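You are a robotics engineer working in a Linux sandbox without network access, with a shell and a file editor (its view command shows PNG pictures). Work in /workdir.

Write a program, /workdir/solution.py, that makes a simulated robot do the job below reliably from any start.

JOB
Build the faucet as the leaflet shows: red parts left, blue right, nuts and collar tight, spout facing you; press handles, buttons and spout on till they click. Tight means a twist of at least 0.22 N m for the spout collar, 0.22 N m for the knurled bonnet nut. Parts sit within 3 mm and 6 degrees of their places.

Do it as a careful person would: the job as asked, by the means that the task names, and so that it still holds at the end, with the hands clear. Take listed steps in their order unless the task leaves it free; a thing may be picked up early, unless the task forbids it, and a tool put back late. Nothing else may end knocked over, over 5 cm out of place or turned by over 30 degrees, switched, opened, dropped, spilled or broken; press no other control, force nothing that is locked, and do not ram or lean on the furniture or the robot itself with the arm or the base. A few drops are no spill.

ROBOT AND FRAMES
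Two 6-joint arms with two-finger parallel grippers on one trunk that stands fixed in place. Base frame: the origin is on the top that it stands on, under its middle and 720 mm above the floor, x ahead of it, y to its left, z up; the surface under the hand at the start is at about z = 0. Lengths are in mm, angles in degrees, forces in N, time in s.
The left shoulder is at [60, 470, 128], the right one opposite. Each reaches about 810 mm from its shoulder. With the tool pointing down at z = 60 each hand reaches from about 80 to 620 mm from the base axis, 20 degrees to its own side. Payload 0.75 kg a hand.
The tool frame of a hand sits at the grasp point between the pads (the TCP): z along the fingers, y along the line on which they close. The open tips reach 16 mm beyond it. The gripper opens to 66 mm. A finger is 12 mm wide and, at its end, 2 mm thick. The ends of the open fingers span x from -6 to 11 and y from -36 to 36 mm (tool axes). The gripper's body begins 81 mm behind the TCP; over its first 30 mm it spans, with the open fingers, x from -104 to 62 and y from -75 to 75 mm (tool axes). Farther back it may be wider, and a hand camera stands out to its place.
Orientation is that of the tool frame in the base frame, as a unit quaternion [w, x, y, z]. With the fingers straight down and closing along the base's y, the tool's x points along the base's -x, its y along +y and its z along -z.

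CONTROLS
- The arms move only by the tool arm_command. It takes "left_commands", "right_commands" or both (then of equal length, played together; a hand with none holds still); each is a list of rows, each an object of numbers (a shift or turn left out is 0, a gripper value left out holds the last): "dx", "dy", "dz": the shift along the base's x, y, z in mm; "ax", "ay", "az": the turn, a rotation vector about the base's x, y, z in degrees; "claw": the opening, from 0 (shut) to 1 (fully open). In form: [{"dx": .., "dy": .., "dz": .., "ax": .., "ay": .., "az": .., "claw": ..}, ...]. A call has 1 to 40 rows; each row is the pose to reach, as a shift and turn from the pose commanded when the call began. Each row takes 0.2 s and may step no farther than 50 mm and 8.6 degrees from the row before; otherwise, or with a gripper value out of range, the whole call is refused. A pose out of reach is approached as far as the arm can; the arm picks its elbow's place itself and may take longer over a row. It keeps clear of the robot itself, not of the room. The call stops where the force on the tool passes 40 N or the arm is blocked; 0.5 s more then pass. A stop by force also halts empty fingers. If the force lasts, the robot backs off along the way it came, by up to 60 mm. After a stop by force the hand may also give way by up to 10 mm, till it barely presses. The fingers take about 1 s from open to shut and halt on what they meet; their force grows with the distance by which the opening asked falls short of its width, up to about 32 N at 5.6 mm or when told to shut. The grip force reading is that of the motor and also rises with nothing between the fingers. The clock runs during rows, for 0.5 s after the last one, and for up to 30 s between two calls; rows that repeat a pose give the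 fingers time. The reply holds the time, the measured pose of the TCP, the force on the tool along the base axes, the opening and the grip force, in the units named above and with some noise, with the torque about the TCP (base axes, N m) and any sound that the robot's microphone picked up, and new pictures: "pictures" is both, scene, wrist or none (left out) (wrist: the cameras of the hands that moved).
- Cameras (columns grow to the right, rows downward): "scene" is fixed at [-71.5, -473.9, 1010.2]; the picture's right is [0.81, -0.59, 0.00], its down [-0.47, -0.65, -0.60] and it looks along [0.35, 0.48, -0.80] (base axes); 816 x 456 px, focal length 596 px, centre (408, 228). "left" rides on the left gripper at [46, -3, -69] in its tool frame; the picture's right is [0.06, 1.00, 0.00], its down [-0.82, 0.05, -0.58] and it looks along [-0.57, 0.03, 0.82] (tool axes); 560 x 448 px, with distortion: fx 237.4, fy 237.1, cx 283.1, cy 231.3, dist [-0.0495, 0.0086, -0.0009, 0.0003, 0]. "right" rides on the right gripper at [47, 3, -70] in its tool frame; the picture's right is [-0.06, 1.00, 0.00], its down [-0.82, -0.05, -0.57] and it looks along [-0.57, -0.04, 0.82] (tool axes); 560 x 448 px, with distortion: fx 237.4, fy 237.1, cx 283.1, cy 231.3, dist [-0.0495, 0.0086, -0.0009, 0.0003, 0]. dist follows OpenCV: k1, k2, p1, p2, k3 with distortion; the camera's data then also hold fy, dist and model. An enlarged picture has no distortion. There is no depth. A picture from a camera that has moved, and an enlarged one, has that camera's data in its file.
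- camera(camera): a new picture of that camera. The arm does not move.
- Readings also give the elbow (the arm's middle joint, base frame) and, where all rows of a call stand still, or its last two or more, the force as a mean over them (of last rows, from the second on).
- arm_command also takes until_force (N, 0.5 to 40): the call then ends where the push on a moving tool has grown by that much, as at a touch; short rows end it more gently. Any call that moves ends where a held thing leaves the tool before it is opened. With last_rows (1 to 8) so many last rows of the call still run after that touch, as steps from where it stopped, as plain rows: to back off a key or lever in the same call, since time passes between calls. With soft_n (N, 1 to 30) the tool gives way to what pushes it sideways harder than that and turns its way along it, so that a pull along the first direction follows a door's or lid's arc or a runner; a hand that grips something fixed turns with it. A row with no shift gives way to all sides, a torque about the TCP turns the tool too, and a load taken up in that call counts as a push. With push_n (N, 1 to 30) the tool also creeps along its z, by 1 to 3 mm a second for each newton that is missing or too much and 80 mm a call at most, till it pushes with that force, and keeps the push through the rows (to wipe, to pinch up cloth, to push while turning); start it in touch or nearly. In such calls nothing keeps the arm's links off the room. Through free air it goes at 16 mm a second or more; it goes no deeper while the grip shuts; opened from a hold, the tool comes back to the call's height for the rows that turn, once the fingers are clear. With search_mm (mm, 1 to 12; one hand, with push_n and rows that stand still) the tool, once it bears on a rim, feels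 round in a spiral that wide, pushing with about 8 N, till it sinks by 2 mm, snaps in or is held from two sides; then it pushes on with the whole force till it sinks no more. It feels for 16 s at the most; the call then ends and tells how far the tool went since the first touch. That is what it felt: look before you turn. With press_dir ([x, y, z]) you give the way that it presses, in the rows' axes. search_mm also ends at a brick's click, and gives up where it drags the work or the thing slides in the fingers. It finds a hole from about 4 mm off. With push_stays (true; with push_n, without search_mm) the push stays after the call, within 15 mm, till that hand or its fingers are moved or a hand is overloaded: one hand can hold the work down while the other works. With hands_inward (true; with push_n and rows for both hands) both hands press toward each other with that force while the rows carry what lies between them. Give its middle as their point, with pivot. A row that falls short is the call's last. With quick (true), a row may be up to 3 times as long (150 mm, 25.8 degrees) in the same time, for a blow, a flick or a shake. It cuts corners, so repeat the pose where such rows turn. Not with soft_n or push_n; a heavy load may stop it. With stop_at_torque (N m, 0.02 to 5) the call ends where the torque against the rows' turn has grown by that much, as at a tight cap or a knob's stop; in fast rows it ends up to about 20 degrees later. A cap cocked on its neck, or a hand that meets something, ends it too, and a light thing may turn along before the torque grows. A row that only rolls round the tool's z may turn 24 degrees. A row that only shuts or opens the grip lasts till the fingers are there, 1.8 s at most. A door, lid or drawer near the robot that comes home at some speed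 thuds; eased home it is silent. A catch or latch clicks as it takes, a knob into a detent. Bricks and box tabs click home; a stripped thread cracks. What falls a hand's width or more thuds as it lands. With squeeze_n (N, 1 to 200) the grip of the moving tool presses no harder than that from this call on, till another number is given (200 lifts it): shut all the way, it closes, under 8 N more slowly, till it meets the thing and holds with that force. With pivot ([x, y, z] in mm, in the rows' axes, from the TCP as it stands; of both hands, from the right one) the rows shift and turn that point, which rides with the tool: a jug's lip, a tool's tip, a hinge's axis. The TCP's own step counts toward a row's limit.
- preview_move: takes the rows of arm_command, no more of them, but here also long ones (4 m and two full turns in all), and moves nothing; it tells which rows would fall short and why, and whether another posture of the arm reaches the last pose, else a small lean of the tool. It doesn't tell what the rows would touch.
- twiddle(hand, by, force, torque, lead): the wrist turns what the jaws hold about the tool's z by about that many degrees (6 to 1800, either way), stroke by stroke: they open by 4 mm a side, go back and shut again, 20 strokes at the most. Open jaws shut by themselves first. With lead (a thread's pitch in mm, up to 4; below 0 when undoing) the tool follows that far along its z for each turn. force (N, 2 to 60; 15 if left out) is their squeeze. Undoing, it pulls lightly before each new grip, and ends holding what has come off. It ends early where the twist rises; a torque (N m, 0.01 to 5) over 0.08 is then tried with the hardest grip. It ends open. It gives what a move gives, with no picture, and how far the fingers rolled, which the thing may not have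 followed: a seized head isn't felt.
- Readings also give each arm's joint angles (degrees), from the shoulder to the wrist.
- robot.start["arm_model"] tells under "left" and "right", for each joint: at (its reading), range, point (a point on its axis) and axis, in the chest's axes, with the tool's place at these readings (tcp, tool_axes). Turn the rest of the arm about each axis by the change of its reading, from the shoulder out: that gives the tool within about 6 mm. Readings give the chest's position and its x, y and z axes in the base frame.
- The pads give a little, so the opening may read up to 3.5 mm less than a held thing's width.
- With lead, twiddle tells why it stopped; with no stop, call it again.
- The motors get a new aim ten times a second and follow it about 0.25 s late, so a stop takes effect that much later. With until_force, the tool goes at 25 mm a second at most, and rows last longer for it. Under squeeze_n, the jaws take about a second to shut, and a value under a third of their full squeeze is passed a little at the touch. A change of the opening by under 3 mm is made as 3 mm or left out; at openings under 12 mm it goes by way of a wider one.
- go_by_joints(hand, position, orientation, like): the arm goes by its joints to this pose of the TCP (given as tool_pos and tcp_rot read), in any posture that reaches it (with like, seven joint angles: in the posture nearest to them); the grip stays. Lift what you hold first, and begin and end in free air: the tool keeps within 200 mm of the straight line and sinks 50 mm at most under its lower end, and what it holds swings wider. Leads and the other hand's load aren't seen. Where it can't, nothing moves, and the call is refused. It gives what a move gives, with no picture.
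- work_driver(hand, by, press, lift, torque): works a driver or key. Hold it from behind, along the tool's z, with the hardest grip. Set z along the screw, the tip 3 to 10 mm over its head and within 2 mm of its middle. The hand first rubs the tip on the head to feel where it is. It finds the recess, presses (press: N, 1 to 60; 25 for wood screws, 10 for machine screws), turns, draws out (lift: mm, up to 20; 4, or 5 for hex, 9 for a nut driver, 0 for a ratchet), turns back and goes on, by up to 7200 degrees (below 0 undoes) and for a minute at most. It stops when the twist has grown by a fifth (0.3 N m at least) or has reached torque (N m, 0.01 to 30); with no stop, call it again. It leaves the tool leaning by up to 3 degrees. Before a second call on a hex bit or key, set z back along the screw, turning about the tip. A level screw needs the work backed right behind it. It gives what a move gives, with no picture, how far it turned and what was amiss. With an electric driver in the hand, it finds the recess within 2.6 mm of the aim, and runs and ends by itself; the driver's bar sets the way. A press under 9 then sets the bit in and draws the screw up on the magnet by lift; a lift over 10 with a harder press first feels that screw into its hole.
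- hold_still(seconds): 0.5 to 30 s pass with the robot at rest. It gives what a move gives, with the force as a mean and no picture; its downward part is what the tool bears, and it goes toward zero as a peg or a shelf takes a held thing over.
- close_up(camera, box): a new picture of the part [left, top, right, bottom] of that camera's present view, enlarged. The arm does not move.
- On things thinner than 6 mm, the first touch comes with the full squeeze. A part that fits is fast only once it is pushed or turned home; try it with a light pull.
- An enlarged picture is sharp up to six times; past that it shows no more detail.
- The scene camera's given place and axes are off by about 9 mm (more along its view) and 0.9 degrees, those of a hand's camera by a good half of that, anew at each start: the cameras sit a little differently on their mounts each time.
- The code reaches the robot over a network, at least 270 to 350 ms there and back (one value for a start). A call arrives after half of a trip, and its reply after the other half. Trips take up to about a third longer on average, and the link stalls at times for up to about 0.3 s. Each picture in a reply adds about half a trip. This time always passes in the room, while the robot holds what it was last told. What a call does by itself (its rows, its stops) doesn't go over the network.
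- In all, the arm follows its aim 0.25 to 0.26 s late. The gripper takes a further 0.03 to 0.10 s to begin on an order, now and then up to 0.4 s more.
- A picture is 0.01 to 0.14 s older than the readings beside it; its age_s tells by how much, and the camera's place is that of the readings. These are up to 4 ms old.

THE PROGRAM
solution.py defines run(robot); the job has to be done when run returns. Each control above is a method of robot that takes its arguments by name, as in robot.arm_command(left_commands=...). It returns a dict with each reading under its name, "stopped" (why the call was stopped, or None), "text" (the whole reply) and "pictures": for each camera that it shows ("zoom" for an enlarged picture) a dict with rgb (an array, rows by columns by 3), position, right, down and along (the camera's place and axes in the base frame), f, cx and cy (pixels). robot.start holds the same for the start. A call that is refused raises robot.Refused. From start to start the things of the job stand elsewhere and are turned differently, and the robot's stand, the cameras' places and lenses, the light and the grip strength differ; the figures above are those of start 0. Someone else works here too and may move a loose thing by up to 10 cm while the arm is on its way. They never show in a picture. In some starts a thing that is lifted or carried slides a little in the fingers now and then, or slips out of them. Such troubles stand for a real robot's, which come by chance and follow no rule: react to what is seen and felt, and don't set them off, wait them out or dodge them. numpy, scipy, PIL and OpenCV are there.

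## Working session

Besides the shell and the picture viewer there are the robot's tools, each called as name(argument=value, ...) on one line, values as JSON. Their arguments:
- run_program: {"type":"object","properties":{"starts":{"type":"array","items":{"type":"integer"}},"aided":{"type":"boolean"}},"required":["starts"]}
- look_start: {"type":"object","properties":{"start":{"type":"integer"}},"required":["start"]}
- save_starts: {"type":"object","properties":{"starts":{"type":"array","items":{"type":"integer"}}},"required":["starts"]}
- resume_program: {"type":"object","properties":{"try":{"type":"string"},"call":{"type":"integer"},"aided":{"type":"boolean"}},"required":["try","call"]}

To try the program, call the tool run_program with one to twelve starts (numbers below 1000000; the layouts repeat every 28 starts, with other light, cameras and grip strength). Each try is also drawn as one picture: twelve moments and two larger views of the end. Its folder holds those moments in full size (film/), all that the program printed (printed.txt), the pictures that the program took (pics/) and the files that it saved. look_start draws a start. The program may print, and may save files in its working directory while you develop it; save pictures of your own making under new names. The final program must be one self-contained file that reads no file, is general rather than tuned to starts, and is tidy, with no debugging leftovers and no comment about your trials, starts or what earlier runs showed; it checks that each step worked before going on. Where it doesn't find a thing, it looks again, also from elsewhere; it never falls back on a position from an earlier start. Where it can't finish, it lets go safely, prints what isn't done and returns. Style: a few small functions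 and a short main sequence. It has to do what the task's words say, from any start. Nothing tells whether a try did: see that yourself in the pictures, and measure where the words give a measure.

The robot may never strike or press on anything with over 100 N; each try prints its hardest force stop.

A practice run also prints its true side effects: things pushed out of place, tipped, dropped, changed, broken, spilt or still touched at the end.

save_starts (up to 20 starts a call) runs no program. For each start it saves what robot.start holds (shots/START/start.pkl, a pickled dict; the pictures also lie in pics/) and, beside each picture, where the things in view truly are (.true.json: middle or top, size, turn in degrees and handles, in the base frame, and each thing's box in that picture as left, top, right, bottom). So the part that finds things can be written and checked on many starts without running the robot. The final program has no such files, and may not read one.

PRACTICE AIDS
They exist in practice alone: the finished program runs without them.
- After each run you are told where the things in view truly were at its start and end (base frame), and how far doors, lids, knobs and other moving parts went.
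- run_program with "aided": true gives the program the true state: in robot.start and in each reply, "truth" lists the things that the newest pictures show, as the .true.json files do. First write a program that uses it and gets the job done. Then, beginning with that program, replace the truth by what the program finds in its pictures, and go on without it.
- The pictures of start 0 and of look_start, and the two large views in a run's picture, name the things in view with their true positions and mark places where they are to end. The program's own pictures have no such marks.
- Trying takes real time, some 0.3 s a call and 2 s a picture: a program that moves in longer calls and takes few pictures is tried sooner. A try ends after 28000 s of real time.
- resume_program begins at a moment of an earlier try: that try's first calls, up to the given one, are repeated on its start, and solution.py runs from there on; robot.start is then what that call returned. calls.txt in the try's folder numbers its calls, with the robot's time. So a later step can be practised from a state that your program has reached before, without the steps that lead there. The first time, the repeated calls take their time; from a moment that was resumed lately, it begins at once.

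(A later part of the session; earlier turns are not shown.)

```bash
cd /workdir; cat dev/src/g_find.py dev/src/h_plan.py
```

```text
# ---------------------------------------------------------------- finding things

DOUBT = 0.95
PLACES = grid(range(0, 561, 40), range(-800, 701, 40), [15])


def table_pixels(view, wall):
    """The pixels that look down on the working part of the table."""
    places = view.cast(grid(range(448), range(560))[:, ::-1], 15).reshape(448, 560, 3)
    steep = norm(places - view.eye[:3, 3], axis=2) < 1.75 * view.eye[2, 3]
    return steep & (view.free > 0) & ((places > (-80, wall, 0)) & (places < (650, 770, 99))).all(2)


def colours(view):
    """Which pixels are pale, red, blue, grey or brass, judged against the wood of the table round them."""
    red, green, blue = np.log(cv2.GaussianBlur(view.rgb, (0, 0), 0.7) + 8).transpose(2, 0, 1)
    shades = np.dstack([red - blue, 0.58 * red - green + 0.42 * blue, green])
    wood = (abs(red - blue - 0.6) < 0.35) & table_pixels(view, -1000)
    shades -= np.median(shades[wood], axis=0) if wood.any() else (0.55, 0, 4.5)
    wood = (wood & (abs(shades) < (0.22, 0.06, 0.7)).all(2)).astype(np.float32)
    shades -= cv2.blur(shades * wood[..., None], (171, 171)) / (cv2.blur(wood, (171, 171))[..., None] + 0.05)
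    warm, pink, light = shades.transpose(2, 0, 1)
    return {'pale': (light > 0.3) & (warm > -0.42), 'red': (pink > 0.18) & (warm > -0.1), 'blue': warm < -1.0,
            'grey': (abs(warm + 0.6) < 0.32) & (abs(pink) < 0.1),
            'brass': ((pink < -0.08) | (light > 0.4)) & (warm > -0.3)}


def spot_slab(view):
    x, y = np.arange(150, 430, 4.0), np.arange(-560, 400, 4.0)
    pixels = view.project(grid(x, y, [SLAB_HEIGHT])).reshape(len(x), len(y), 2)
    flat = {name: sample((mask * view.free).astype(np.float32), pixels) for name, mask in colours(view).items()}
    score = cv2.blur(flat['grey'], (85, 30))
    for name, side in (('red', SIDE), ('blue', -SIDE)):
        label = cv2.dilate(cv2.blur(flat[name], (8, 3)), np.ones((5, 7)))
        score = score + np.roll(cv2.GaussianBlur(label, (0, 0), 2), (11, -side // 4), (0, 1))
    row, column = np.unravel_index(score.argmax(), score.shape)
    return pose((x[row], y[column], SLAB_HEIGHT))


def free_width(world, view):
    """How far to the right the table is seen to go on."""
    y = np.arange(world.wall, -1100, -10)
    pixels = view.project(grid(range(150, 700, 10), y, [0])).reshape(-1, len(y), 2)
    seen = sample(view.free, pixels)
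    wood = seen * sample(1 - colours(view)['grey'].astype(np.uint8), pixels)
    return y[max(np.argmin(np.r_[wood.sum(0) > np.maximum(0.6 * seen.sum(0), 12), False]) - 1, 0)]


def in_sight(eye, view):
    """Which places on the table a camera with the picture frame of a view would show well from a pose."""
    local = carry(inv(eye), PLACES)
    pixels = local[:, :2] / np.maximum(local[:, 2:], 3) * view.focus + view.centre
    roomy = cv2.erode(view.free, np.ones((41, 41)), borderValue=0)
    return (sample(roomy, pixels[None])[0] > 0) & (norm(local, axis=1) < 1.45 * eye[2, 3])


def patches(mask, frame):
    """The pixels of each patch in a mask, and whether it lies wholly within a frame."""
    count, labels = cv2.connectedComponents(cv2.dilate(mask.astype(np.uint8), np.ones((5, 5))))
    inner = cv2.erode(frame.astype(np.uint8), np.ones((7, 7)), borderValue=0) > 0
    pieces = sorted((mask & (labels == label) for label in range(1, count)), key=np.sum, reverse=True)
    return [(np.argwhere(piece)[:, ::-1], inner[piece].all()) for piece in pieces if piece.sum() > 15]


def grounded(world, eye, kind, frame):
    """A pose moved along the line of sight to where the thing would rest on something."""
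    tops = [thing.cloud() for thing in world.things if thing.kind in (PLATE, BLOCK)]
    tops = np.vstack(tops + [carry(world.slab, box((-60, -170, -1), (60, 170, 0)))])
    foot = np.r_[kind.middle(frame)[:2], carry(frame, kind.cloud)[:, 2].min()]
    options = foot + np.outer(np.arange(64) - foot[2], foot - eye) / (foot - eye)[2]
    gaps = [place[2] - tops[norm(tops[:, :2] - place[:2], axis=1) < 5.7, 2].max(initial=0) for place in options]
    return pose(options[np.argmin(8 * np.abs(gaps) + abs(options[:, 2] - foot[2]))] - foot) @ frame


def guesses(view, kind, pixels):
    """Upright poses of a thing that would suit a patch of pixels."""
    centre, sides, angle = cv2.minAreaRect(view.cast(pixels, kind.mark)[:, :2].astype(np.float32))
    length, width = np.ptp(kind.cloud[:, :2], axis=0)
    if length < 100:
        return [pose((*centre, 0))] if 0.5 * length < max(sides) < length + 30 and min(sides) > 0.3 * width else []
    return [pose((*centre, 0), (0, 0, angle + 90 * quarter)) @ pose((end * (length - sides[quarter % 2]) / 2, 0, 0))
            for quarter in range(4) for end in (1, -1)
            if 90 < sides[quarter % 2] < length + 50 and -12 < sides[1 - quarter % 2] - width < 40]


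def toppled(view, kind, upright):
    """The other poses in which a thing would show at the same place in a view."""
    pixel = view.project(carry(upright, [(0, 0, kind.mark)]))
    for lean in kind.rests[1:]:
        for bearing in range(0, 360, 60 if lean < 180 else 360):
            frame = kind.resting(upright[:3, 3], bearing, lean)
            mark = carry(frame, (0, 0, min(kind.mark + 6, kind.height / 2)))
            yield pose(view.cast(pixel, mark[2])[0] - mark) @ frame


def identify(view, tries):
    """The thing that suits a view best, of some kinds at upright poses or, in doubt, toppled there; or None."""
    def best(fits):
        return max((pair for pair in fits if pair[1].share > 0.37), default=None,
                   key=lambda pair: pair[1].score * (0.8 if pair[0].rest(pair[1].pose) else 1))

    fits = [(kind, fit_resting(view, kind, guess, 7, 3)) for kind, guess in tries]
    if not best(fits) or best(fits)[1].share < DOUBT:
        fits += [(kind, fit_resting(view, kind, frame, 7, 3)) for kind, guess in tries for frame in toppled(view, kind, guess)]
    return best(fits) and Thing(best(fits)[0], best(fits)[1].pose, best(fits)[1].share)


def scan(world, arm, wanted):
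    """Adds the things in a new picture to the world, and returns the places that need no other look."""
    view = arm.view(arm.picture())
    world.wall = free_width(world, view)
    table, done = table_pixels(view, world.wall + 15), in_sight(view.eye, view)
    for colour, mask in colours(view).items():
        flat, slab = ((PLATE, BLOCK), LABELS) if colour in ('red', 'blue') else ((), SLAB_CLOUD)
        hidden = view.shadow(world.fixtures(slab) + [thing.cloud() for thing in world.things if thing.kind not in flat])
        for pixels, whole in patches(mask & table & ~hidden, table):
            tries = [(kind, guess) for kind in dict.fromkeys(KIT) if kind.colour == colour
                     for guess in guesses(view, kind, pixels)]
            if any(kind in world.missing(wanted) for kind, _ in tries):
                found = whole and identify(arm.zoom(np.vstack([carry(guess, kind.cloud) for kind, guess in tries])), tries)
                if found:
                    found.pose = grounded(world, view.eye[:3, 3], found.kind, found.pose)
                    world.add(found)
                else:
                    done &= cKDTree(view.cast(pixels, 15)).query(PLACES)[0] > 50
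    return done & (sample(hidden.astype(np.uint8), view.project(PLACES)[None])[0] == 0)


def lookouts(world):
    """Poses of either hand high over the table, each with the places that it would show."""
    found = []
    for arm in world.arms:
        view = arm.view(arm.link.robot.start['pictures'][arm.side])
        for bearing, reach, lean, roll in grid(range(-120, 121, 20), (180, 280, 380, 460), (-20, 0, 20), range(-140, 141, 70)):
            tool = pose(arm.shoulder * (1, 1, 0), (0, 0, bearing)) @ pose((reach, 0, 290), (0, lean, 0)) @ DOWN @ about('z', roll)
            if arm.reaches(tool) and arm.sign * tool[1, 3] > -80:
                found.append((arm, tool, in_sight(tool @ arm.mount(), view)))
    return found


def search(world, wanted, near=None, looks=16):
    """Looks over the table till nothing wanted is missing, always from where most new places are seen."""
    world.ceiling = 0
    options, interest = lookouts(world), 1.0 * (world.obstacles().query(PLACES)[0] > 15)
    if near is not None:
        interest *= 0.03 + np.exp(-(norm(PLACES[:, :2] - near[:2], axis=1) / 130) ** 2)
    for _ in range(looks):
        if not world.missing(wanted):
            break
        world.ceiling = 235 if BLOCK in world.missing() else 110
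        obstacles, hands = world.obstacles(), {arm: arm.tool() for arm in world.arms}
        options.sort(key=lambda option: interest @ (option[2] & (PLACES[:, 1] > world.wall))
                     / (3 + norm(difference(option[1], hands[option[0]]) / (400, 400, 400, 150, 150, 150))))
        while clearance(obstacles, options[-1][0].body(options[-1][1], FULL_OPENING)) < 30:
            options.pop()
        arm, tool, expected = options.pop()
        travel(world, arm, tool, FULL_OPENING)
        interest = interest * np.where(scan(world, arm, wanted), 0.02, np.where(expected, 0.4, 1))
    world.ceiling = 0


def survey(world):
    """Calibrates the arms from high up and finds the tall things, then does so from near by and finds all."""
    for looks, wanted in ((HIGH_LOOKS, [BLOCK]), (LOW_LOOKS, KIT)):
        for arm in world.arms[::-1]:
            study_slab(world, arm, looks)
        fits = []
        for arm, joints, picture in world.pictures:
            view = arm.view(picture, joints=joints)
            world.wall = free_width(world, view)
            fits.append(locate(view, leaflet_edges, pose((490, world.slab[1, 3], 0)), (35, 50, 0, 0, 0, 3)))
        world.things = [Thing(LEAFLET, max(fits, key=lambda fit: fit.count).pose)]
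        search(world, wanted, world.slab[:3, 3] - (0, 280, 0) if looks is HIGH_LOOKS else None)


# ---------------------------------------------------------------- planning grips

@dataclass(eq=False)
class Grip:
    """The poses of tool and pads in a thing's frame, and how far the hand backs off to be clear of the thing."""
    tool: np.ndarray
    pads: np.ndarray
    depth: float
    width: float
    opening: float
    cost: float


@dataclass
class Move:
    cost: float
    arm: Arm = None
    grip: Grip = None
    source: np.ndarray = None
    goal: np.ndarray = None


def backed(tool, distance):
    return tool @ pose((0, 0, -distance))


def grip_on(kind, spin, lean, height, width, aside=0, spare=25, cost=0, shift=None):
    """A grip at a height on a thing. The shift leads from the middle of the contact to the TCP."""
    pads = pose((0, aside, height), (0, 0, spin))
    tool = pads @ about('y', lean) @ DOWN @ pose(shift or (-kind.offset, 0, -8))
    depth = 45 if kind is SPOUT and lean else max(kind.height - height, 0) + 12
    return Grip(tool, pads, depth, width, min(width + spare, FULL_OPENING), cost)


def spout_grips():
    """Grips from the side on the spout's riser that keep the hand off its bend."""
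    bend = cKDTree(SPOUT.cloud)
    for lean, spin in grid((-30, -40, -52, -64), range(60, 301, 15)):
        grip = grip_on(SPOUT, spin, lean, 112, SPOUT.grip[1], cost=abs(lean / 17.5) ** 1.5)
        finger = FINGER + (0, grip.opening / 2, 0)
        if all(clearance(bend, carry(backed(grip.tool, back), np.vstack([finger, finger * (1, -1, 1), HAND]))) > 9
               for back in (0, 20, 45)):
            yield grip


@functools.cache
def grips(kind, upright=True):
    """The ways to hold a thing, the best first. The plate can also be taken by the web beside its middle hole."""
    if not upright:
        found = [grip_on(kind, kind.spins[0], sign * lean, *kind.waist, cost=abs(lean - 90) / 15, shift=(-4, 0, -13))
                 for sign, lean in grid((1, -1), (35, 45, 55, 66, 78, 90, 102, 114, 125, 135))]
    else:
        found = [grip_on(kind, spin, lean, *kind.grip, cost=abs(lean / 6) ** 1.5)
                 for spin, lean in grid(kind.spins, [0] if kind is SPOUT else (0, 12, -12, 24, -24, 34, -34))]
    if kind is SPOUT:
        found += spout_grips()
    if kind is PLATE:
        found += [grip_on(kind, spin, lean, 11, 11.7, aside, 16, 3 - lean / 4)
                  for spin, lean, aside in grid((0, 180), (0, -12), (21.5, -21.5))]
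    return sorted(found, key=lambda grip: grip.cost)


def awkwardness(arm, obstacles, tool, opening):
    """A cost for a pose of the hand: high near obstacles, with the arm stretched and with the wrist twisted."""
    points, joints = arm.body(tool, opening), arm.joints_for(tool)
    gaps = np.minimum(obstacles.query(points, distance_upper_bound=45)[0], points[:, 2] + 6)
    gaps[2 * len(FINGER):] -= 9
    return (3 * np.exp(-gaps / 2) + 0.01 * np.exp(-gaps / 12)).sum() \
        + (30 / joints[2]) ** 2 + abs(joints[3]) / 100 + (joints[5] / 200) ** 2


class Site:
    """A place where a thing is taken up or put down, with the height that it needs over that."""

    def __init__(self, obstacles, kind, frame, lift):
        self.obstacles, self.kind, self.frame, self.lift = obstacles, kind, frame, lift

    @functools.cache
    def handiest(self, arm, grip):
        """The least cost of a grip among the turns that the thing allows, and its frame turned so."""
        best = np.inf, self.frame
        for angle in range(0, 360, self.kind.period):
            turned = self.frame @ about('z', angle)
            tool = turned @ grip.tool
            tools = tool, backed(tool, grip.depth + 25), raised(tool, self.lift)
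            if abs(tool[2, 1]) < 0.12 and tool[2, 2] < -0.3 and all(map(arm.reaches, tools)):
                cost = sum(awkwardness(arm, self.obstacles, tool, grip.opening) for tool in tools[:2])
                best = min(best, (cost, turned), key=lambda option: option[0])
        return best


def best_move(world, source, goals, most=np.inf):
    """The cheapest move from a site to any of some others. One on the spot must not wind the wrist past its end."""
    best = Move(most)
    for grip, arm, goal in itertools.product(grips(source.kind, not source.kind.rest(source.frame)), world.arms, goals):
        if grip.cost < best.cost and grip.cost + source.handiest(arm, grip)[0] < best.cost:
            (first, start), (second, end) = source.handiest(arm, grip), goal.handiest(arm, grip)
            wound = abs(arm.joints_for(end @ grip.tool) - arm.joints_for(start @ grip.tool)).max()
            if wound < 170 or norm(end[:3, 3] - start[:3, 3]) > 1:
                best = min(best, Move(grip.cost + first + second, arm, grip, start, end), key=lambda move: move.cost)
    return best


def free_spots(obstacles, thing, lean):
    """Roomy sites on the table between the arms and near a thing. The spout can only be turned where it stands."""
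    kind, spots, chosen = thing.kind, [], []
    if kind is SPOUT:
        return [Site(obstacles, kind, swivelled(thing.pose, angle), 0) for angle in (60, -60, 90, -90, 120, -120)]
    bearings = range(0, 360, 45) if 0 < lean < 180 else range(0, kind.period, 15)
    for x, y, bearing in grid(range(120, 480, 20), range(-500, 501, 20), bearings):
        frame = kind.resting((x, y, 0), bearing, lean)
        room = clearance(obstacles, carry(frame, kind.cloud[::4]), 110 if kind.rest(thing.pose) else 45)
        if room > 12:
            spots.append((frame, room - np.hypot(x - 60, 470 + abs(y)) / 5, room - norm(frame[:3, 3] - thing.pose[:3, 3]) / 5))
    for merit, count in ((1, 5), (2, 7)) if not kind.rest(thing.pose) else ((1, 10), (2, 24)):
        for frame, *_ in sorted(spots, key=lambda spot: -spot[merit]):
            if len(chosen) < count and all(norm(difference(frame, other)) > 50 for other in chosen):
                chosen.append(frame)
    return [Site(obstacles, kind, frame, 30) for frame in chosen]


def plan(world, thing, place, lift):
    """The next move of a thing, and whether that is to its place. Else it goes to a spot where it can be gripped
    better, or where it is set down a quarter turn nearer to upright."""
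    obstacles, kind = world.obstacles([thing]), thing.kind
    source, lean = Site(obstacles, kind, thing.pose, 45), kind.rest(thing.pose)
    goals = free_spots(obstacles, thing, kind.rests[kind.rests.index(lean) - 1]) if lean else [Site(obstacles, kind, place, lift)]
    best = direct = best_move(world, source, goals)
    for spot in free_spots(obstacles, thing, lean) if direct.cost > 9 else ():
        later = 6 + best_move(world, spot, goals, best.cost).cost
        move = best_move(world, source, [spot], best.cost - later)
        if move.arm:
            best, move.cost = move, move.cost + later
    if best.arm is None:
        raise Trouble(f'there is no way to move the {kind.name}')
    return best, best is direct and not lean
```

```bash
cd /workdir; cat dev/src/i_handle.py dev/src/j_build.py
```

```text
# ---------------------------------------------------------------- picking and placing

def look_at(arm, thing):
    return arm.zoom(thing.cloud(), 22)


def recognise(world, arm, thing):
    """Makes sure from near by that a small part is what it seemed from afar, and rests as it seemed to."""
    kind, view = thing.kind, look_at(arm, thing)
    foot = np.r_[kind.middle(thing.pose)[:2], thing.cloud()[:, 2].min()]
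    tries = [(other, thing.pose if other is kind else pose(foot)) for other in dict.fromkeys(KIT)
             if other.colour == kind.colour and other.waist]
    found = identify(view, tries)
    if not found:
        raise Lost(thing, 'is not where it was seen')
    if found.kind is not kind or abs(found.pose[:3, 2] - thing.pose[:3, 2]).max() > 0.3:
        world.forget(thing)
        world.add(found)
        raise Trouble(f'the {kind.name} is not what it seemed')


def approach(arm, thing, grip):
    """Brings the open fingers round a thing from just above it, looking at it on the way."""
    for shift in (6, 2, 2, 2):
        fit = fit_resting(look_at(arm, thing), thing.kind, thing.pose, shift)
        if fit.share < 0.35:
            raise Lost(thing, 'is not where it was seen')
        thing.pose = fit.pose
        if shift < 6 and norm((inv(thing.pose @ grip.tool) @ arm.tool())[:2, 3]) < 2:
            break
        arm.settle(*(backed(thing.pose @ grip.tool, grip.depth + more) for more in (24, 0)))
    arm.grip = grip
    arm.slide(backed(thing.pose @ grip.tool, 5), 6)
    arm.slide(thing.pose @ grip.tool, 2)


def feel_load(arm):
    arm.load.pose = arm.load_pose()
    if not arm.feels(arm.grip):
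        raise Lost(arm.load, 'is not between the fingers')


def check_load(arm):
    """Makes sure that the load is still between the fingers, and measures how it sits there."""
    feel_load(arm)
    kind, view, fits = arm.load.kind, look_at(arm, arm.load), []
    for slide, swing in ((1.5, 1.5), (6, 14)):
        if all(fit.share < 0.5 for fit in fits):
            spread = slide, 0.7, slide, 0.2, swing, {15: 0, 90: 1.5, 360: 0.1}[kind.period]
            fits.append(fit_thing(view, kind, arm.load_pose(), spread, arm.grip.pads))
    best = fits[-1] if fits[-1].score > 1.3 * fits[0].score else fits[0]
    if best.share > 0.35:
        arm.hold = inv(arm.tool()) @ best.pose


def take(world, thing, move):
    arm, grip, thing.pose = move.arm, move.grip, move.source
    travel(world, arm, backed(thing.pose @ grip.tool, grip.depth + 25), grip.opening)
    if thing.kind.waist:
        recognise(world, arm, thing)
    approach(arm, thing, grip)
    arm.set_opening(0, squeeze_n=HARDEST)
    arm.load, arm.hold, arm.origin = thing, inv(arm.tool()) @ thing.pose, thing.pose
    feel_load(arm)


def hover(world, arm, place):
    """Lifts the load and brings it to just over a place."""
    arm.slide(raised(arm.tool(), 45 if arm.load.kind is SPOUT else 30), 6)
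    check_load(arm)
    travel(world, arm, raised(place, 28) @ inv(arm.hold))
    check_load(arm)
    arm.settle(*(raised(place, height) @ inv(arm.hold) for height in (25, 4)))
    feel_load(arm)


def press(arm, force, rows=3, **options):
    return arm.send([np.zeros(6)] * rows, push_n=force, press_dir=[0, 0, -1], **options)


def lower(arm, place, level):
    """Lets the load down to a level over its place, feeling for the way in wherever it meets something."""
    def height():
        return arm.load_pose()[2, 3] - place[2, 3] - level

    searches, clicks = 0, arm.link.clicks
    for _ in range(25):
        start = height()
        if start < 1 or arm.link.clicks > clicks or not arm.feels(arm.grip):
            return
        aim = max(start - 6, -1)
        arm.slide(raised(place, level + aim) @ inv(arm.hold), 2.5)
        if height() > max((start + aim) / 2, 1):
            start = height()
            press(arm, 5, 5)
            if height() > start - 1.5 and arm.feels(arm.grip):
                if searches:
                    check_load(arm)
                if height() < 3:
                    return
                searches += 1
                if searches > 4:
                    break
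                press(arm, 8, search_mm=4)
                place = pose(difference(arm.load_pose(), place)[:3] * (1, 1, 0)) @ place
    raise Trouble(f'the {arm.load.kind.name} does not go on')


def let_go(arm):
    """Eases off, opens the fingers and draws them back."""
    if arm.load and arm.feels(arm.grip):
        press(arm, 1)
    arm.set_opening(arm.grip.opening)
    start, depth, arm.load = arm.tool(), arm.grip.depth, None
    for distance in (8, depth + 5, depth + 25):
        arm.slide(backed(start, distance), 6)
    arm.grip = None


def put_aside(world, arm, spot):
    """Sets the load down on the table, or turns the spout where it stands."""
    thing = arm.load
    if thing.kind is SPOUT:
        turn = wrap(heading(spot[:, 0]) - heading(thing.pose[:, 0]))
        arm.follow([arm.joints_for(swivelled(arm.origin, angle) @ inv(arm.hold)) for angle in np.linspace(0, turn, 9)[1:]], 5)
        thing.pose = swivelled(arm.origin, turn)
    else:
        hover(world, arm, spot)
        press(arm, 2, 6)
        thing.pose = moved(spot, difference(arm.load_pose(), spot) * (1, 1, 0, 0, 0, 1))
    let_go(arm)


def put_back(world, arm):
    """Returns the load to where it was taken."""
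    arm.slide(raised(arm.tool(), max(95 - arm.load_pose()[2, 3], 0)), 6)
    hover(world, arm, raised(arm.origin, 29 * (arm.load.kind is SPOUT)))
    lower(arm, arm.origin, 0)
    arm.load.pose = arm.origin
    let_go(arm)


def sight_spout(world, spout):
    """Finds which way the upright spout points, from where all of it can be seen."""
    arm = world.arms[int(spout.pose[1, 3] < 0)]
    travel(world, arm, viewpoint(world, arm, carry(spout.pose, (30, 0, 150)), 240, 25), FULL_OPENING)
    for angles in ([0], range(0, 360, 20)):
        frames = [swivelled(spout.pose, angle) for angle in angles]
        view = arm.zoom(np.vstack([carry(frame, SPOUT.cloud) for frame in frames]))
        fit = max((fit_thing(view, SPOUT, frame, (4, 4, 1.5, 0.7, 0.7, 7)) for frame in frames), key=lambda fit: fit.score)
        if fit.share > 0.45:
            spout.pose = fit.pose
            return
    raise Lost(spout, 'is not where it was seen')


def fetch(world, thing, place, lift):
    """Gets a thing into a hand that can put it at a place, by way of other spots if need be."""
    for _ in range(7):
        if thing.kind is SPOUT:
            sight_spout(world, thing)
        move, direct = plan(world, thing, place, lift)
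        take(world, thing, move)
        if direct:
            return move
        put_aside(world, move.arm, move.goal)
    raise Trouble(f'the {thing.kind.name} could not be brought within reach')


# ---------------------------------------------------------------- fitting the parts

TIGHT = 0.4                         # N m as read, which includes the wrist's friction
RUN_DOWN, RUN_TURN = 5.5, 1100      # how far a ring sinks along its thread, and turns for that
STROKE = 130                        # of the wrist, to either side


@dataclass
class Seat:
    """Where a part goes. Heights are those of its foot over the slab."""
    kind: Kind
    along: float
    home: float
    entry: float            # where it first meets the work
    joint: str = 'loose'
    turn: float = 0

    def pose(self, world):
        return world.slab @ pose((0, self.along, self.home), (0, 0, self.turn))


SEATS = [Seat(PLATE, 0, 0, 40, turn=90), Seat(COLLAR, 0, 12, 40, 'thread'),
         Seat(RED_CARTRIDGE, SIDE, 2, 27), Seat(BLUE_CARTRIDGE, -SIDE, 2, 27),
         *(Seat(NUT, along, 12.5, 68, 'thread') for along in (SIDE, -SIDE)),
         *(Seat(DOME, along, 12, 68) for along in (SIDE, -SIDE)),
         *(Seat(HANDLE, along, 46, 68, 'snap') for along in (SIDE, -SIDE)),
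         Seat(RED_BUTTON, SIDE, 73, 80, 'snap'), Seat(BLUE_BUTTON, -SIDE, 73, 80, 'snap'),
         Seat(SPOUT, 0, 11, 40, 'snap', 180)]


def choose(world, seat):
    """The loose part for a seat; of a pair, one that is on it already, or else the one on that side."""
    wanted = [BLOCK if seat.kind is SPOUT else seat.kind]
    if world.missing(wanted):
        search(world, wanted, world.lost_at)
    loose = [thing for thing in world.things if thing.kind is seat.kind and not thing.fitted]
    if not loose:
        raise Trouble(f'the {seat.kind.name} was not found')
    return max(loose, key=lambda thing: (norm(difference(thing.pose, seat.pose(world))[:2]) < 25, thing.pose[1, 3] * seat.along))


def snap(arm, place):
    """Presses the load home, harder and harder, and tells whether it clicked."""
    clicks = arm.link.clicks
    lower(arm, place, 3)
    for force, options in ((12, {}), (20, {}), (28, {}), (28, {'search_mm': 3})):
        if arm.link.clicks == clicks and arm.feels(arm.grip):
            press(arm, force, 8, **options)
    return arm.link.clicks > clicks


def inspect(arm, thing, place, rise):
    """Looks whether a part sits at a place. It may have caught on the way there, by up to a rise."""
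    thing.pose = place
    view, fits = look_at(arm, thing), []
    for height, lean in [(0, 3)] + [(height, 8) for height in np.arange(4, rise + 4, 8)]:
        if not fits or fits[0].share < 0.42:
            fits.append(fit_thing(view, thing.kind, raised(place, height), (2, 2, 3, lean, lean, 0 if thing.kind.round else 4)))
    fit = max(fits, key=lambda fit: fit.score)
    if fit.share < 0.3:
        raise Lost(thing, 'is not on its seat')
    off = difference(fit.pose, place)
    if norm(off[:2]) > 4 or off[2] > 5 or norm(off[3:5]) > 6:
        thing.pose = fit.pose
        raise Trouble(f'the {thing.kind.name} does not sit right')


def fit_part(world, seat):
    """Puts a part on its seat, and returns it."""
    thing, rise = choose(world, seat), seat.entry - seat.home
    move = fetch(world, thing, seat.pose(world), rise + 28)
    arm, place = move.arm, raised(move.goal, RUN_DOWN * (seat.joint == 'thread'))
    hover(world, arm, raised(move.goal, rise))
    clicked = snap(arm, place) if seat.joint == 'snap' else lower(arm, place, 0)
    let_go(arm)
    inspect(arm, thing, place, rise)
    if seat.joint == 'snap' and not clicked:
        raise Trouble(f'the {thing.kind.name} did not click')
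    thing.fitted = True
    return thing


def nip(arm):
    """Turns a snug ring on in small steps with the hardest grip; true once the twist is high enough."""
    arm.set_opening(0, squeeze_n=HARDEST)
    for _ in range(14):
        arm.roll(5, rest=3)
        if arm.reading('moment')[2] > TIGHT:
            return True
        if arm.joints()[5] > HIGHEST[5] - 5:
            break
    return False


def tighten(world, thing):
    """Runs a ring down its thread, stroke by stroke, till it is tight."""
    grip, site = grips(thing.kind)[0], Site(world.obstacles([thing]), thing.kind, thing.pose, 0)
    arm = min(world.arms, key=lambda arm: site.handiest(arm, grip)[0])
    thing.pose = site.handiest(arm, grip)[1]
    travel(world, arm, backed(thing.pose @ grip.tool, grip.depth + 25), grip.opening)
    approach(arm, thing, grip)
    for _ in range(12):
        start = arm.tool(np.r_[arm.joints_for(thing.pose @ grip.tool)[:5], -STROKE])
        arm.slide(backed(arm.tool(), 24))
        arm.settle(backed(start, 24), start, 2)
        arm.set_opening(0, squeeze_n=15)
        if not arm.feels(grip):
            raise Trouble(f'the {thing.kind.name} is not on its thread')
        snug = arm.roll(2 * STROKE, stop_at_torque=0.15)['stopped']
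        before, thing.turned = thing.turned, thing.turned + arm.joints()[5] + STROKE
        thing.pose = raised(thing.pose, np.ptp(np.minimum([before, thing.turned], RUN_TURN)) * -RUN_DOWN / RUN_TURN)
        if snug and thing.turned < 0.7 * RUN_TURN:
            arm.roll(-35)
        elif snug and nip(arm):
            return let_go(arm)
        arm.set_opening(grip.opening)
    raise Trouble(f'the {thing.kind.name} does not get tight')


def aim_spout(world, spout):
    """Swivels the fitted spout till it faces the robot."""
    for _ in range(4):
        sight_spout(world, spout)
        turn = wrap(heading(-world.slab[:, 0]) - heading(spout.pose[:, 0]))
        if abs(turn) < 3:
            return
        source, goal = (Site(world.obstacles([spout]), SPOUT, swivelled(spout.pose, angle), 0) for angle in (0, turn))
        move = best_move(world, source, [goal])
        if move.arm is None:
            break
        take(world, spout, move)
        put_aside(world, move.arm, move.goal)
    raise Trouble('the spout does not face the robot')


# ---------------------------------------------------------------- the job

def free_hands(world):
    """Puts back a loose part that a hand still holds, opens the fingers and draws them clear."""
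    for arm in world.arms:
        if arm.load and not arm.feels(arm.grip):
            arm.load.pose = arm.load_pose()
            world.forget(arm.load)
        elif arm.load and not arm.load.fitted:
            put_back(world, arm)
        if arm.grip:
            let_go(arm)


def persist(world, step, *arguments):
    """Does a step. After a mishap it frees the hands and does the step again."""
    for attempts_left in range(6, -1, -1):
        try:
            free_hands(world)
            return step(world, *arguments)
        except Trouble as trouble:
            if isinstance(trouble, Lost):
                world.forget(trouble.thing)
            if not attempts_left:
                raise
            print(f'Trying again: {trouble}.')


def finish(world):
    for arm in world.arms:
        park(world, arm)


def build(world, seat):
    thing = persist(world, fit_part, seat)
    if seat.joint == 'thread':
        persist(world, tighten, thing)
    if seat.kind is SPOUT:
        persist(world, aim_spout, thing)


def run(robot):
    world, to_do = World(robot), list(SEATS)
    try:
        persist(world, survey)
        while to_do:
            build(world, to_do[0])
            to_do.pop(0)
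    except Trouble as trouble:
        print(f'Giving up: {trouble}. Not done: {", ".join(seat.kind.name for seat in to_do)}.')
    with contextlib.suppress(Trouble):
        persist(world, finish)
```

```bash
cd /workdir; cat dev/run_head.py dev/run_mech.py dev/run_find.py dev/harness.py dev/build.py dev/off.py dev/sheet.py
```

```text
import sys; sys.path.insert(0,'/workdir/dev')
import harness as H, faucet as F, numpy as np, traceback, time, stub
from harness import dbg
from faucet import *
def first(w,kind): return [t for t in w.things if t.kind is kind and not t.fitted][0]
def rel(w,T): return difference(inv(w.slab)@T,pose())
def st(arm): return f"open {arm.opening():.1f} gf {float(arm.reading('grasp_force')):.1f} F {arm.reading('force')} M {arm.reading('moment')}"
def say(r): return r['text'].split('left_tool_pos')[0].replace('\n',' | ')[:400]
def run(robot):
    R=H.attach(F,robot); t0=time.time()
    try: main(R)
    except Exception: dbg(traceback.format_exc())
    dbg('real',time.time()-t0); H.finish()
def tail(r): return {k:v for k,v in r.items() if k in('heard','fingers rolled','strokes') or 'went since' in k}
def wrapf(owner,name,after):
    old=getattr(owner,name)
    def f(*a,**k):
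        pre=after(None,*a,**k); r=old(*a,**k); after((r,pre),*a,**k); return r
    setattr(owner,name,f)
def _settle(r,s,a,b,*k):
    if r is None: return H.REC.n
    dbg('   settle',H.REC.n-r[1],difference(s.tool(),b))
def _slide(r,s,g,*a,**k):
    if r is None: return s.tool()
    dbg('      slide',difference(g,r[1])[:3],'miss',difference(s.tool(),g),'F',s.reading('force'),tail(r[0]))
def _press(r,arm,force,*a,**k):
    if r is None: return arm.tool(),H.REC.t
    dbg('   press',force,k,'%.0fs'%(H.REC.t-r[1][1]),'went',difference(arm.tool(),r[1][0]),st(arm),tail(r[0]))
def _check(r,arm):
    if r is None: return arm.hold
    dbg('   load',arm.load.kind.name,'change',difference(arm.hold,r[1]),'vs nominal',difference(arm.hold,inv(arm.grip.tool)),st(arm))
def _plan(r,w,thing,*a):
    if r is None: H.TAG[0]=thing.kind.name; return time.time()
    m,direct=r[0]; dbg('PLAN',thing.kind.name,thing.pose[:3,3],m.arm.side,direct,'cost %.1f'%m.cost,'lean %.0f'%(180-tilt(m.grip.tool)),m.goal[:3,3],'tilts %.0f>%.0f'%(tilt(thing.pose),tilt(m.goal)),'%.1fs'%(time.time()-r[1]))
wrapf(F.Arm,'settle',_settle); wrapf(F.Arm,'slide',_slide); wrapf(F,'press',_press); wrapf(F,'check_load',_check); wrapf(F,'plan',_plan)
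_run=run
from faucet import *
run=_run

def truth_of(kind,near):
    tr=H.REC._r.close_up(camera='scene',box=[0,0,816,456]).get('truth') or []; H.REC.n+=1
    c=[t for t in tr if stub.NAMES.get(t['name']) is kind]
    return min([(t['centre'],t['yaw'],t['tilt'],t['foot_top_z']) for t in c],key=lambda t:norm(np.array(t[0][:2])-near[:2]),default=None)
QUIET=[0]
def _measure(r,view,kind,frame,spread,*a):
    if r is None: return
    f=r[0]
    if QUIET[0]: H.FITS.append((kind.name[-4:]+'%d'%kind.rest(frame),f.share,f.score))
    else: dbg('    measure v',len(H.VIEWS)-1,kind.name,np.array(spread),'share %.2f'%f.share,f.count,'moved',difference(f.pose,frame))
    if hasattr(view,'index'): H.VIEWS[view.index].setdefault('fits',[]).append((kind.name,frame,f.pose,f.share,f.count))
def _inspect(r,arm,thing,*a):
    if r is None: return
    if AIDED: dbg('  INSPECT',thing.kind.name,thing.pose[:3,3],'truth',truth_of(thing.kind,thing.pose[:3,3]))
def _link(r,s,control,**k):
    if r is not None and control=='twiddle':
        a=k['hand']; dbg('   twiddle',k['by'],tail(r[0]),r[0][a+'_tool_pos'],r[0][a+'_joint angles'][-1])
def _take(r,w,thing,move):
    if r is not None: dbg('  TOOK',thing.kind.name,st(move.arm),move.arm.joints().round())
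def _lower(r,arm,place,*a):
    d=difference(arm.load_pose(),place); dbg('  LOWER','from' if r is None else 'to',d,arm.joints().round() if r is None else '')
AIDED=True
wrapf(F,'fit_thing',_measure); wrapf(F,'inspect',_inspect); wrapf(F.Link,'__call__',_link); wrapf(F,'take',_take); wrapf(F,'lower',_lower)
def _roll(r,s,angle,*a,**k):
    if r is None: return s.tool()
    dbg('     roll %.0f'%angle,'went',difference(s.tool(),r[1])[:3],'z %.1f tilt %.1f'%(s.tool()[2,3],180-tilt(s.tool())),'j6 %.0f'%s.joints()[5],st(s),tail(r[0]))
wrapf(F.Arm,'roll',_roll)
F.print=lambda *a: (dbg('PRINT',*a),print(*a))
def _ident(r,view,tries):
    if r is None: H.FITS.clear(); QUIET[0]=1; return len(H.VIEWS),time.time()
    QUIET[0]=0; H.VIEWS[-1].update(tries=[(k.name,g) for k,g in tries],tag='id '+tries[0][0].colour); best={}
    for n,sh,sc in H.FITS: best[n]=max(best.get(n,(0,0)),(sc,sh))
    t=r[0]; dbg('  IDENT v',len(H.VIEWS)-1,tries[0][0].colour,tries[0][1][:2,3],'->',t and (t.kind.name,t.kind.rest(t.pose),t.pose[:3,3].round()),' '.join(f'{n}:{sh:.2f}/{sc:.0f}' for n,(sc,sh) in best.items()),'%.1fs'%(time.time()-r[1][1]))
def _scan(r,w,arm,*a):
    if r is None: H.TAG[0]='scan'; return
    dbg('SCAN',arm.side,arm.tool()[:3,3],arm.joints(),'sees',r[0].sum(),'wall',w.wall,'missing',[k.name for k in w.missing()])
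H.FITS=[]
wrapf(F,'identify',_ident); wrapf(F,'scan',_scan)
def score(R,w):
    T=stub.things_from(stub.all_truth(R)); out=[]
    for t in w.things:
        c=[o for o in T if o.kind is t.kind]
        if not c: out.append(t.kind.name+' ?'); continue
        o=min(c,key=lambda o:norm(o.pose[:2,3]-t.pose[:2,3])); d=difference(t.pose,o.pose)
        out.append(f"{t.kind.name} {norm(d[:2]):.0f},z{d[2]:.0f}"+('' if t.kind.round and t.kind is not LEAFLET else f",a{wrap(d[5],t.kind.period if t.kind is not LEAFLET else 360):.0f}"))
    dbg('SCORE','; '.join(out),'MISSING',[k.name for k in w.missing()],'wall',w.wall,'slab',w.slab[:2,3],'views',len(H.VIEWS))
def _slab(r,w,arm,p):
    if r is None: H.TAG[0]='slab'; return
    dbg('slab',arm.side,r[0],w.slab is not None and w.slab[:2,3],arm.joints())
wrapf(F,'sight_slab',_slab)
"""Logging harness (development only)."""
import sys, pickle, time, builtins, traceback, copy, os
import numpy as np
np.set_printoptions(precision=2,suppress=True,linewidth=190)
OUT=None
class Rec:
    def __init__(s,robot,n0=0):
        s._r=robot; s.n=n0; s.start=robot.start; s.Refused=robot.Refused; s.log=[]; s.truth={}; s.t=0; s.lastpic=None
    def __getattr__(s,name):
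        f=getattr(s._r,name)
        def g(**kw):
            s.n+=1; r=f(**kw); s.t=r.get('time',s.t)
            s.log.append((s.n,name,kw,{k:v for k,v in r.items() if k!='pictures'}))
            if r.get('stopped'): dbg('  STOP',name,r['stopped'])
            return r
        return g
VERBOSE=[0]; REC=None; VIEWS=[]; TAG=['']
def dbg(*a): print(f'[{REC.n if REC else 0} {REC.t if REC else 0:.0f}s]',*a,file=OUT)
def attach(F,robot,n0=0):
    global REC,OUT
    OUT=open('dbg.txt','a',buffering=1)
    REC=Rec(robot,n0)
    old=F.Arm.view
    def view(s,picture,masked=True,joints=None):
        v=old(s,picture,masked,joints)
        if masked and joints is None:
            import cv2
            os.makedirs('v',exist_ok=True); i=len(VIEWS)
            meta=dict(i=i,n=REC.n,tag=TAG[0],side=s.side,joints=s.joints(),tool=s.tool(),error=s.error.copy(),opening=s.opening(),eye=v.eye,truth=REC.log[-1][3].get('truth'),pic={k:x for k,x in picture.items() if k!='rgb'})
            cv2.imwrite(f'v/{i}.png',picture['rgb'][...,::-1]); VIEWS.append(meta); v.index=i
        return v
    F.Arm.view=view
    oldfit=F.Fit.__init__
    def fit(s,view,model,guess,*a,**k):
        oldfit(s,view,model,guess,*a,**k)
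        if VERBOSE[0]: dbg('   fit v',getattr(view,'index','-'),getattr(model,'__name__',''),'share %.2f'%s.share,s.count,'at',s.pose[:3,3],'moved',F.difference(s.pose,guess))
    F.Fit.__init__=fit
    return REC
class P(pickle.Pickler):
    def persistent_id(s,o):
        import faucet as F
        if isinstance(o,F.Kind): return ('kind',o.name)
        if isinstance(o,F.Link): return ('link','')
def load(path,link=None):
    import faucet as F
    class U(pickle.Unpickler):
        def persistent_load(s,p): return link if p[0]=='link' else [k for k in vars(F).values() if isinstance(k,F.Kind) and k.name==p[1]][0]
    return U(open(path,'rb')).load()
def snapshot(world,name,extra=None):
    P(open(f'state_{name}.pkl','wb')).dump((REC.n,world,extra)); dbg('SNAP',name)
def restore(run,name,robot):
    import faucet as F, glob
    n,world,extra=load(glob.glob('/workdir/runs/%03d_start%s'%(int(str(run).split(':')[0]),(str(run)+':*').split(':')[1]))[0]+f'/state_{name}.pkl',F.Link(robot)); REC.n=n
    for a in world.arms: a.slack=getattr(a,"slack",np.zeros(6)); a.load=getattr(a,"load",None)
    return world,extra
def finish():
    pickle.dump(REC.log,open('log.pkl','wb')); pickle.dump(VIEWS,open('views.pkl','wb'))
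import glob
def source(): return ''.join(open(f).read() for f in sorted(glob.glob('/workdir/dev/src/*.py')))
if __name__=='__main__': open('/workdir/dev/faucet.py','w').write(source())
"""offline helpers"""
import sys,pickle,time; sys.path.insert(0,'/workdir/dev')
import numpy as np, cv2, build
build_src=build.source(); open('/workdir/dev/faucet.py','w').write(build_src)
import faucet as F
from faucet import *
from mont import mont
np.set_printoptions(precision=2,suppress=True,linewidth=190)
import glob
def rundir(n):
    a,_,b=str(n).partition(':'); return glob.glob(f'/workdir/runs/{int(a):03d}_start{b or "*"}')[0]
def metas(n): return pickle.load(open(rundir(n)+'/views.pkl','rb'))
def logs(n): return pickle.load(open(rundir(n)+'/log.pkl','rb'))
def state(n,name):
    import harness
    return harness.load(rundir(n)+f'/state_{name}.pkl')[1]
def getview(n,m,arm=None):
    p=dict(m['pic']); p['rgb']=cv2.imread(f"{rundir(n)}/v/{m['i']}.png")[...,::-1]
    tool=arm.tool(m['joints']) if arm else m['tool']
    v=View(p,tool@arm.mount() if arm else m['eye']); v.tool=tool
    for s in(1,-1): v.cover(carry(tool,(FINGER_OUTLINE+(0,m['opening']/2,0))*(1,s,1)))
    if 'dist' in p: v.free[-20:]=0
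    return v
def draw(v,model,T,im=None,reach=3):
    im=v.rgb.astype(np.uint8).copy() if im is None else im; rows,px,n=v.trace(model,T); off,ok,seen=find_edges(v,rows,px,n,reach)
    for u,k,o,g,s in zip(px,n,off,ok,seen):
        c=(0,255,0) if g and abs(o)<1 else (255,255,0) if g else (255,0,255) if s else (90,90,255)
        if abs(u).max()<2000: cv2.line(im,tuple(int(x) for x in np.round(u*16)),tuple(int(x) for x in np.round((u+2.5*k)*16)),c,1,cv2.LINE_AA,4)
    return im
"""sheet.py RUN [first last] : montage of the views of a run"""
from off import *
n=sys.argv[1]; M=metas(n)
sel=[int(a) for a in sys.argv[2].split(',')] if len(sys.argv)>2 and ',' in sys.argv[2] else range(int(sys.argv[2]),min(int(sys.argv[3]),len(M))) if len(sys.argv)>3 else range(len(M))
ims=[cv2.imread(f"{rundir(n)}/v/{i}.png")[...,::-1] for i in sel]
c=4 if len(ims)>6 else 3 if len(ims)>4 else 2
mont(ims,c,'/workdir/out/s.jpg',[f"{i} {M[i]['tag']}" for i in sel],(400,320) if c==4 else (520,416))
```

```bash
cd /workdir; dev/mk && cp -r dev/src dev/src_v5
```

```text
(no output)
```

run_program(starts=[12,20,5,7], aided=true)

```text
start 12: the program ran to its end; ended at 2451 s after 1004 calls; force stops 0; side effects: none; picture: runs/032_start12/film.png
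truly, at the start (base frame, mm): faucet deck plate middle [226.0, 105.0, 6.0], turned 5.0 degrees; red valve cartridge middle [220.0, -464.0, 10.0], turned 105.0 degrees; handle dome middle [494.0, 288.0, 16.0], turned 163.0 degrees; blue valve cartridge middle [298.0, -597.0, 33.0], turned -172.0 degrees; handle dome middle [118.0, 229.0, 16.0], turned 167.0 degrees; spout collar middle [405.0, 194.0, 14.0], turned -146.0 degrees; knurled bonnet nut middle [300.0, 278.0, 10.0], turned 35.0 degrees; cross handle middle [113.0, -309.0, 17.0], turned -115.0 degrees; red index button middle [389.0, -503.0, 9.0], turned -134.0 degrees; knurled bonnet nut middle [242.0, 372.0, 10.0], turned -85.0 degrees; cross handle middle [451.0, -633.0, 17.0], turned -16.0 degrees; blue index button middle [360.0, -530.0, 9.0], turned -152.0 degrees; gooseneck spout middle [462.0, -449.0, 120.0], turned 11.0 degrees; leaflet middle [558.0, -47.0, 133.0], turned -92.0 degrees; faucet parts block middle [368.0, -411.0, 20.0], turned -79.0 degrees
truly, at the end (base frame, mm): faucet deck plate middle [285.0, -139.0, 56.0], turned -90.0 degrees; handle dome middle [285.0, -41.0, 78.0], turned 103.0 degrees; handle dome middle [285.0, -239.0, 78.0], turned -104.0 degrees; spout collar middle [285.0, -140.0, 76.0], turned -179.0 degrees; cross handle middle [285.0, -40.0, 113.0], turned -180.0 degrees; cross handle middle [285.0, -240.0, 113.0], turned 90.0 degrees; gooseneck spout middle [144.0, 87.0, 12.0], turned 59.0 degrees; faucet parts block middle [366.0, -411.0, 20.0], turned -78.0 degrees
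Trying again: the nut is not where it was seen.
Trying again: the red button is not where it was seen.
Trying again: the red button is not what it seemed.
Trying again: the spout does not sit right.
Trying again: the spout does not sit right.
Trying again: the spout is not where it was seen.
Trying again: the spout is not where it was seen.
Trying again: the spout is not where it was seen.
Trying again: the spout is not where it was seen.

start 20: the program ran to its end; ended at 2480 s after 953 calls; force stops 6, the hardest at 40 N; side effects: fc spout is still touched; picture: runs/032_start20/film.png
truly, at the start (base frame, mm): faucet deck plate middle [235.0, 317.0, 6.0], turned -4.0 degrees; red valve cartridge middle [302.0, -231.0, 33.0], turned 16.0 degrees; handle dome middle [373.0, 157.0, 16.0], turned -122.0 degrees; blue valve cartridge middle [456.0, -163.0, 33.0], turned 69.0 degrees; handle dome middle [210.0, 658.0, 16.0], turned -179.0 degrees; spout collar middle [435.0, 435.0, 14.0], turned 123.0 degrees; knurled bonnet nut middle [215.0, 486.0, 10.0], turned 144.0 degrees; cross handle middle [182.0, -280.0, 17.0], turned 140.0 degrees; red index button middle [288.0, -69.0, 10.0], turned 4.0 degrees; knurled bonnet nut middle [335.0, 511.0, 10.0], turned -161.0 degrees; cross handle middle [299.0, -400.0, 17.0], turned -33.0 degrees; blue index button middle [159.0, -88.0, 9.0], turned 74.0 degrees; gooseneck spout middle [369.0, -193.0, 120.0], turned 3.0 degrees; leaflet middle [546.0, 141.0, 133.0], turned -95.0 degrees
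truly, at the end (base frame, mm): faucet deck plate middle [235.0, 111.0, 56.0], turned -90.0 degrees; red valve cartridge middle [235.0, 210.0, 85.0], turned -99.0 degrees; handle dome middle [234.0, 10.0, 78.0], turned -176.0 degrees; handle dome middle [236.0, 210.0, 78.0], turned 46.0 degrees; spout collar middle [235.0, 110.0, 76.0], turned 24.0 degrees; cross handle middle [235.0, 210.0, 113.0], turned -90.0 degrees; red index button middle [235.0, 210.0, 132.0], turned -9.0 degrees; knurled bonnet nut middle [235.0, 10.0, 73.0], turned 62.0 degrees; cross handle middle [235.0, 10.0, 113.0], turned 0.0 degrees; blue index button middle [235.0, 10.0, 132.0], turned 29.0 degrees; gooseneck spout middle [320.0, -128.0, 185.0], turned 7.0 degrees; faucet parts block middle [286.0, -138.0, 20.0], turned -78.0 degrees; leaflet middle [546.0, 141.0, 133.0], turned -95.0 degrees
Trying again: the nut is not what it seemed.
Trying again: the nut is not what it seemed.
Trying again: the nut is not what it seemed.
Trying again: the nut is not where it was seen.
Trying again: the dome is not where it was seen.
Trying again: the red button is not where it was seen.
Trying again: the red button is not where it was seen.
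Trying again: the red button is not where it was seen.
Trying again: the left arm was stopped: stopped in row 3 (left hand): the force on the tool passed its limit at 40 N (the readings are from after the stop); the commanded pose is now the measured one.
Trying again: the left arm was stopped: stopped in row 2 (left hand): the force on the tool passed its limit at 40 N (the readings are from after the stop); the commanded pose is now the measured one.
Trying again: the spout does not go on.
Trying again: the left arm was stopped: stopped in row 3 (left hand): the force on the tool passed its limit at 40 N (the readings are from after the stop); the commanded pose is now the measured one.
Trying again: the left arm was stopped: stopped in row 2 (left hand): the force on the tool passed its limit at 40 N (the readings are from after the stop); the commanded pose is now the measured one.
Trying again: the left arm was stopped: stopped in row 2 (left hand): the force on the tool passed its limit at 40 N (the readings are from after the stop); the commanded pose is now the measured one.

start 5: the program ran to its end; ended at 2017 s after 813 calls; force stops 0; side effects: none; picture: runs/032_start5/film.png
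truly, at the start (base frame, mm): faucet deck plate middle [63.0, 209.0, 6.0], turned -112.0 degrees; red valve cartridge middle [218.0, -248.0, 33.0], turned 156.0 degrees; handle dome middle [358.0, 474.0, 16.0], turned 99.0 degrees; blue valve cartridge middle [426.0, -229.0, 33.0], turned 45.0 degrees; handle dome middle [392.0, 173.0, 16.0], turned -46.0 degrees; spout collar middle [453.0, 463.0, 14.0], turned 18.0 degrees; knurled bonnet nut middle [225.0, 470.0, 10.0], turned 80.0 degrees; cross handle middle [77.0, -91.0, 17.0], turned -119.0 degrees; red index button middle [305.0, -367.0, 9.0], turned -119.0 degrees; knurled bonnet nut middle [303.0, 605.0, 10.0], turned -104.0 degrees; cross handle middle [391.0, -18.0, 17.0], turned 11.0 degrees; blue index button middle [350.0, 52.0, 9.0], turned -114.0 degrees; gooseneck spout middle [348.0, -235.0, 120.0], turned 2.0 degrees; faucet parts block middle [262.0, -181.0, 20.0], turned -88.0 degrees
truly, at the end (base frame, mm): faucet deck plate middle [234.0, 111.0, 56.0], turned -90.0 degrees; red valve cartridge middle [235.0, 210.0, 85.0], turned 119.0 degrees; handle dome middle [236.0, 10.0, 78.0], turned 9.0 degrees; handle dome middle [235.0, 210.0, 78.0], turned -91.0 degrees; spout collar middle [235.0, 110.0, 76.0], turned -89.0 degrees; cross handle middle [235.0, 10.0, 113.0], turned -90.0 degrees; red index button middle [235.0, 210.0, 132.0], turned 99.0 degrees; cross handle middle [235.0, 210.0, 113.0], turned 1.0 degrees; blue index button middle [235.0, 10.0, 132.0], turned -144.0 degrees; gooseneck spout middle [182.0, 110.0, 173.0], turned -90.0 degrees; faucet parts block middle [261.0, -182.0, 20.0], turned -89.0 degrees
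Trying again: the deck plate is not where it was seen.
Trying again: the nut is not what it seemed.
Trying again: the nut is not where it was seen.
Trying again: the dome is not where it was seen.

start 7: the program ran to its end; ended at 2254 s after 911 calls; force stops 0; side effects: none; picture: runs/032_start7/film.png
truly, at the start (base frame, mm): faucet deck plate middle [257.0, 357.0, 6.0], turned 11.0 degrees; red valve cartridge middle [283.0, -397.0, 33.0], turned 177.0 degrees; handle dome middle [422.0, 129.0, 16.0], turned 6.0 degrees; blue valve cartridge middle [229.0, -396.0, 33.0], turned 152.0 degrees; handle dome middle [216.0, 572.0, 16.0], turned -22.0 degrees; spout collar middle [484.0, 322.0, 14.0], turned 85.0 degrees; knurled bonnet nut middle [238.0, 498.0, 10.0], turned -48.0 degrees; cross handle middle [93.0, -260.0, 17.0], turned 36.0 degrees; red index button middle [456.0, -182.0, 9.0], turned 162.0 degrees; knurled bonnet nut middle [510.0, 384.0, 10.0], turned -83.0 degrees; cross handle middle [434.0, -58.0, 17.0], turned -64.0 degrees; blue index button middle [163.0, -360.0, 9.0], turned -95.0 degrees; gooseneck spout middle [405.0, -266.0, 120.0], turned 0.0 degrees; leaflet middle [624.0, 102.0, 133.0], turned -90.0 degrees; faucet parts block middle [320.0, -210.0, 20.0], turned -90.0 degrees
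truly, at the end (base frame, mm): faucet deck plate middle [285.0, 60.0, 56.0], turned -90.0 degrees; handle dome middle [286.0, -41.0, 78.0], turned -40.0 degrees; handle dome middle [285.0, 160.0, 78.0], turned -142.0 degrees; spout collar middle [285.0, 60.0, 76.0], turned -50.0 degrees; cross handle middle [285.0, -40.0, 113.0], turned 0.0 degrees; red index button middle [285.0, 160.0, 132.0], turned -138.0 degrees; cross handle middle [285.0, 160.0, 113.0], turned -89.0 degrees; blue index button middle [163.0, -360.0, 9.0], turned -95.0 degrees; gooseneck spout middle [405.0, -266.0, 120.0], turned 0.0 degrees; faucet parts block middle [320.0, -210.0, 20.0], turned -90.0 degrees
Trying again: the deck plate is not where it was seen.
Trying again: the collar is not where it was seen.
Trying again: the nut is not what it seemed.
Trying again: the nut is not where it was seen.
Trying again: the nut is not where it was seen.
Trying again: the red button is not where it was seen.
Trying again: the blue button is not between the fingers.
Trying again: the blue button is not between the fingers.
Trying again: the blue button is not between the fingers.
Trying again: the blue button is not between the fingers.
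Trying again: the blue button is not between the fingers.
Trying again: the blue button is not between the fingers.
```

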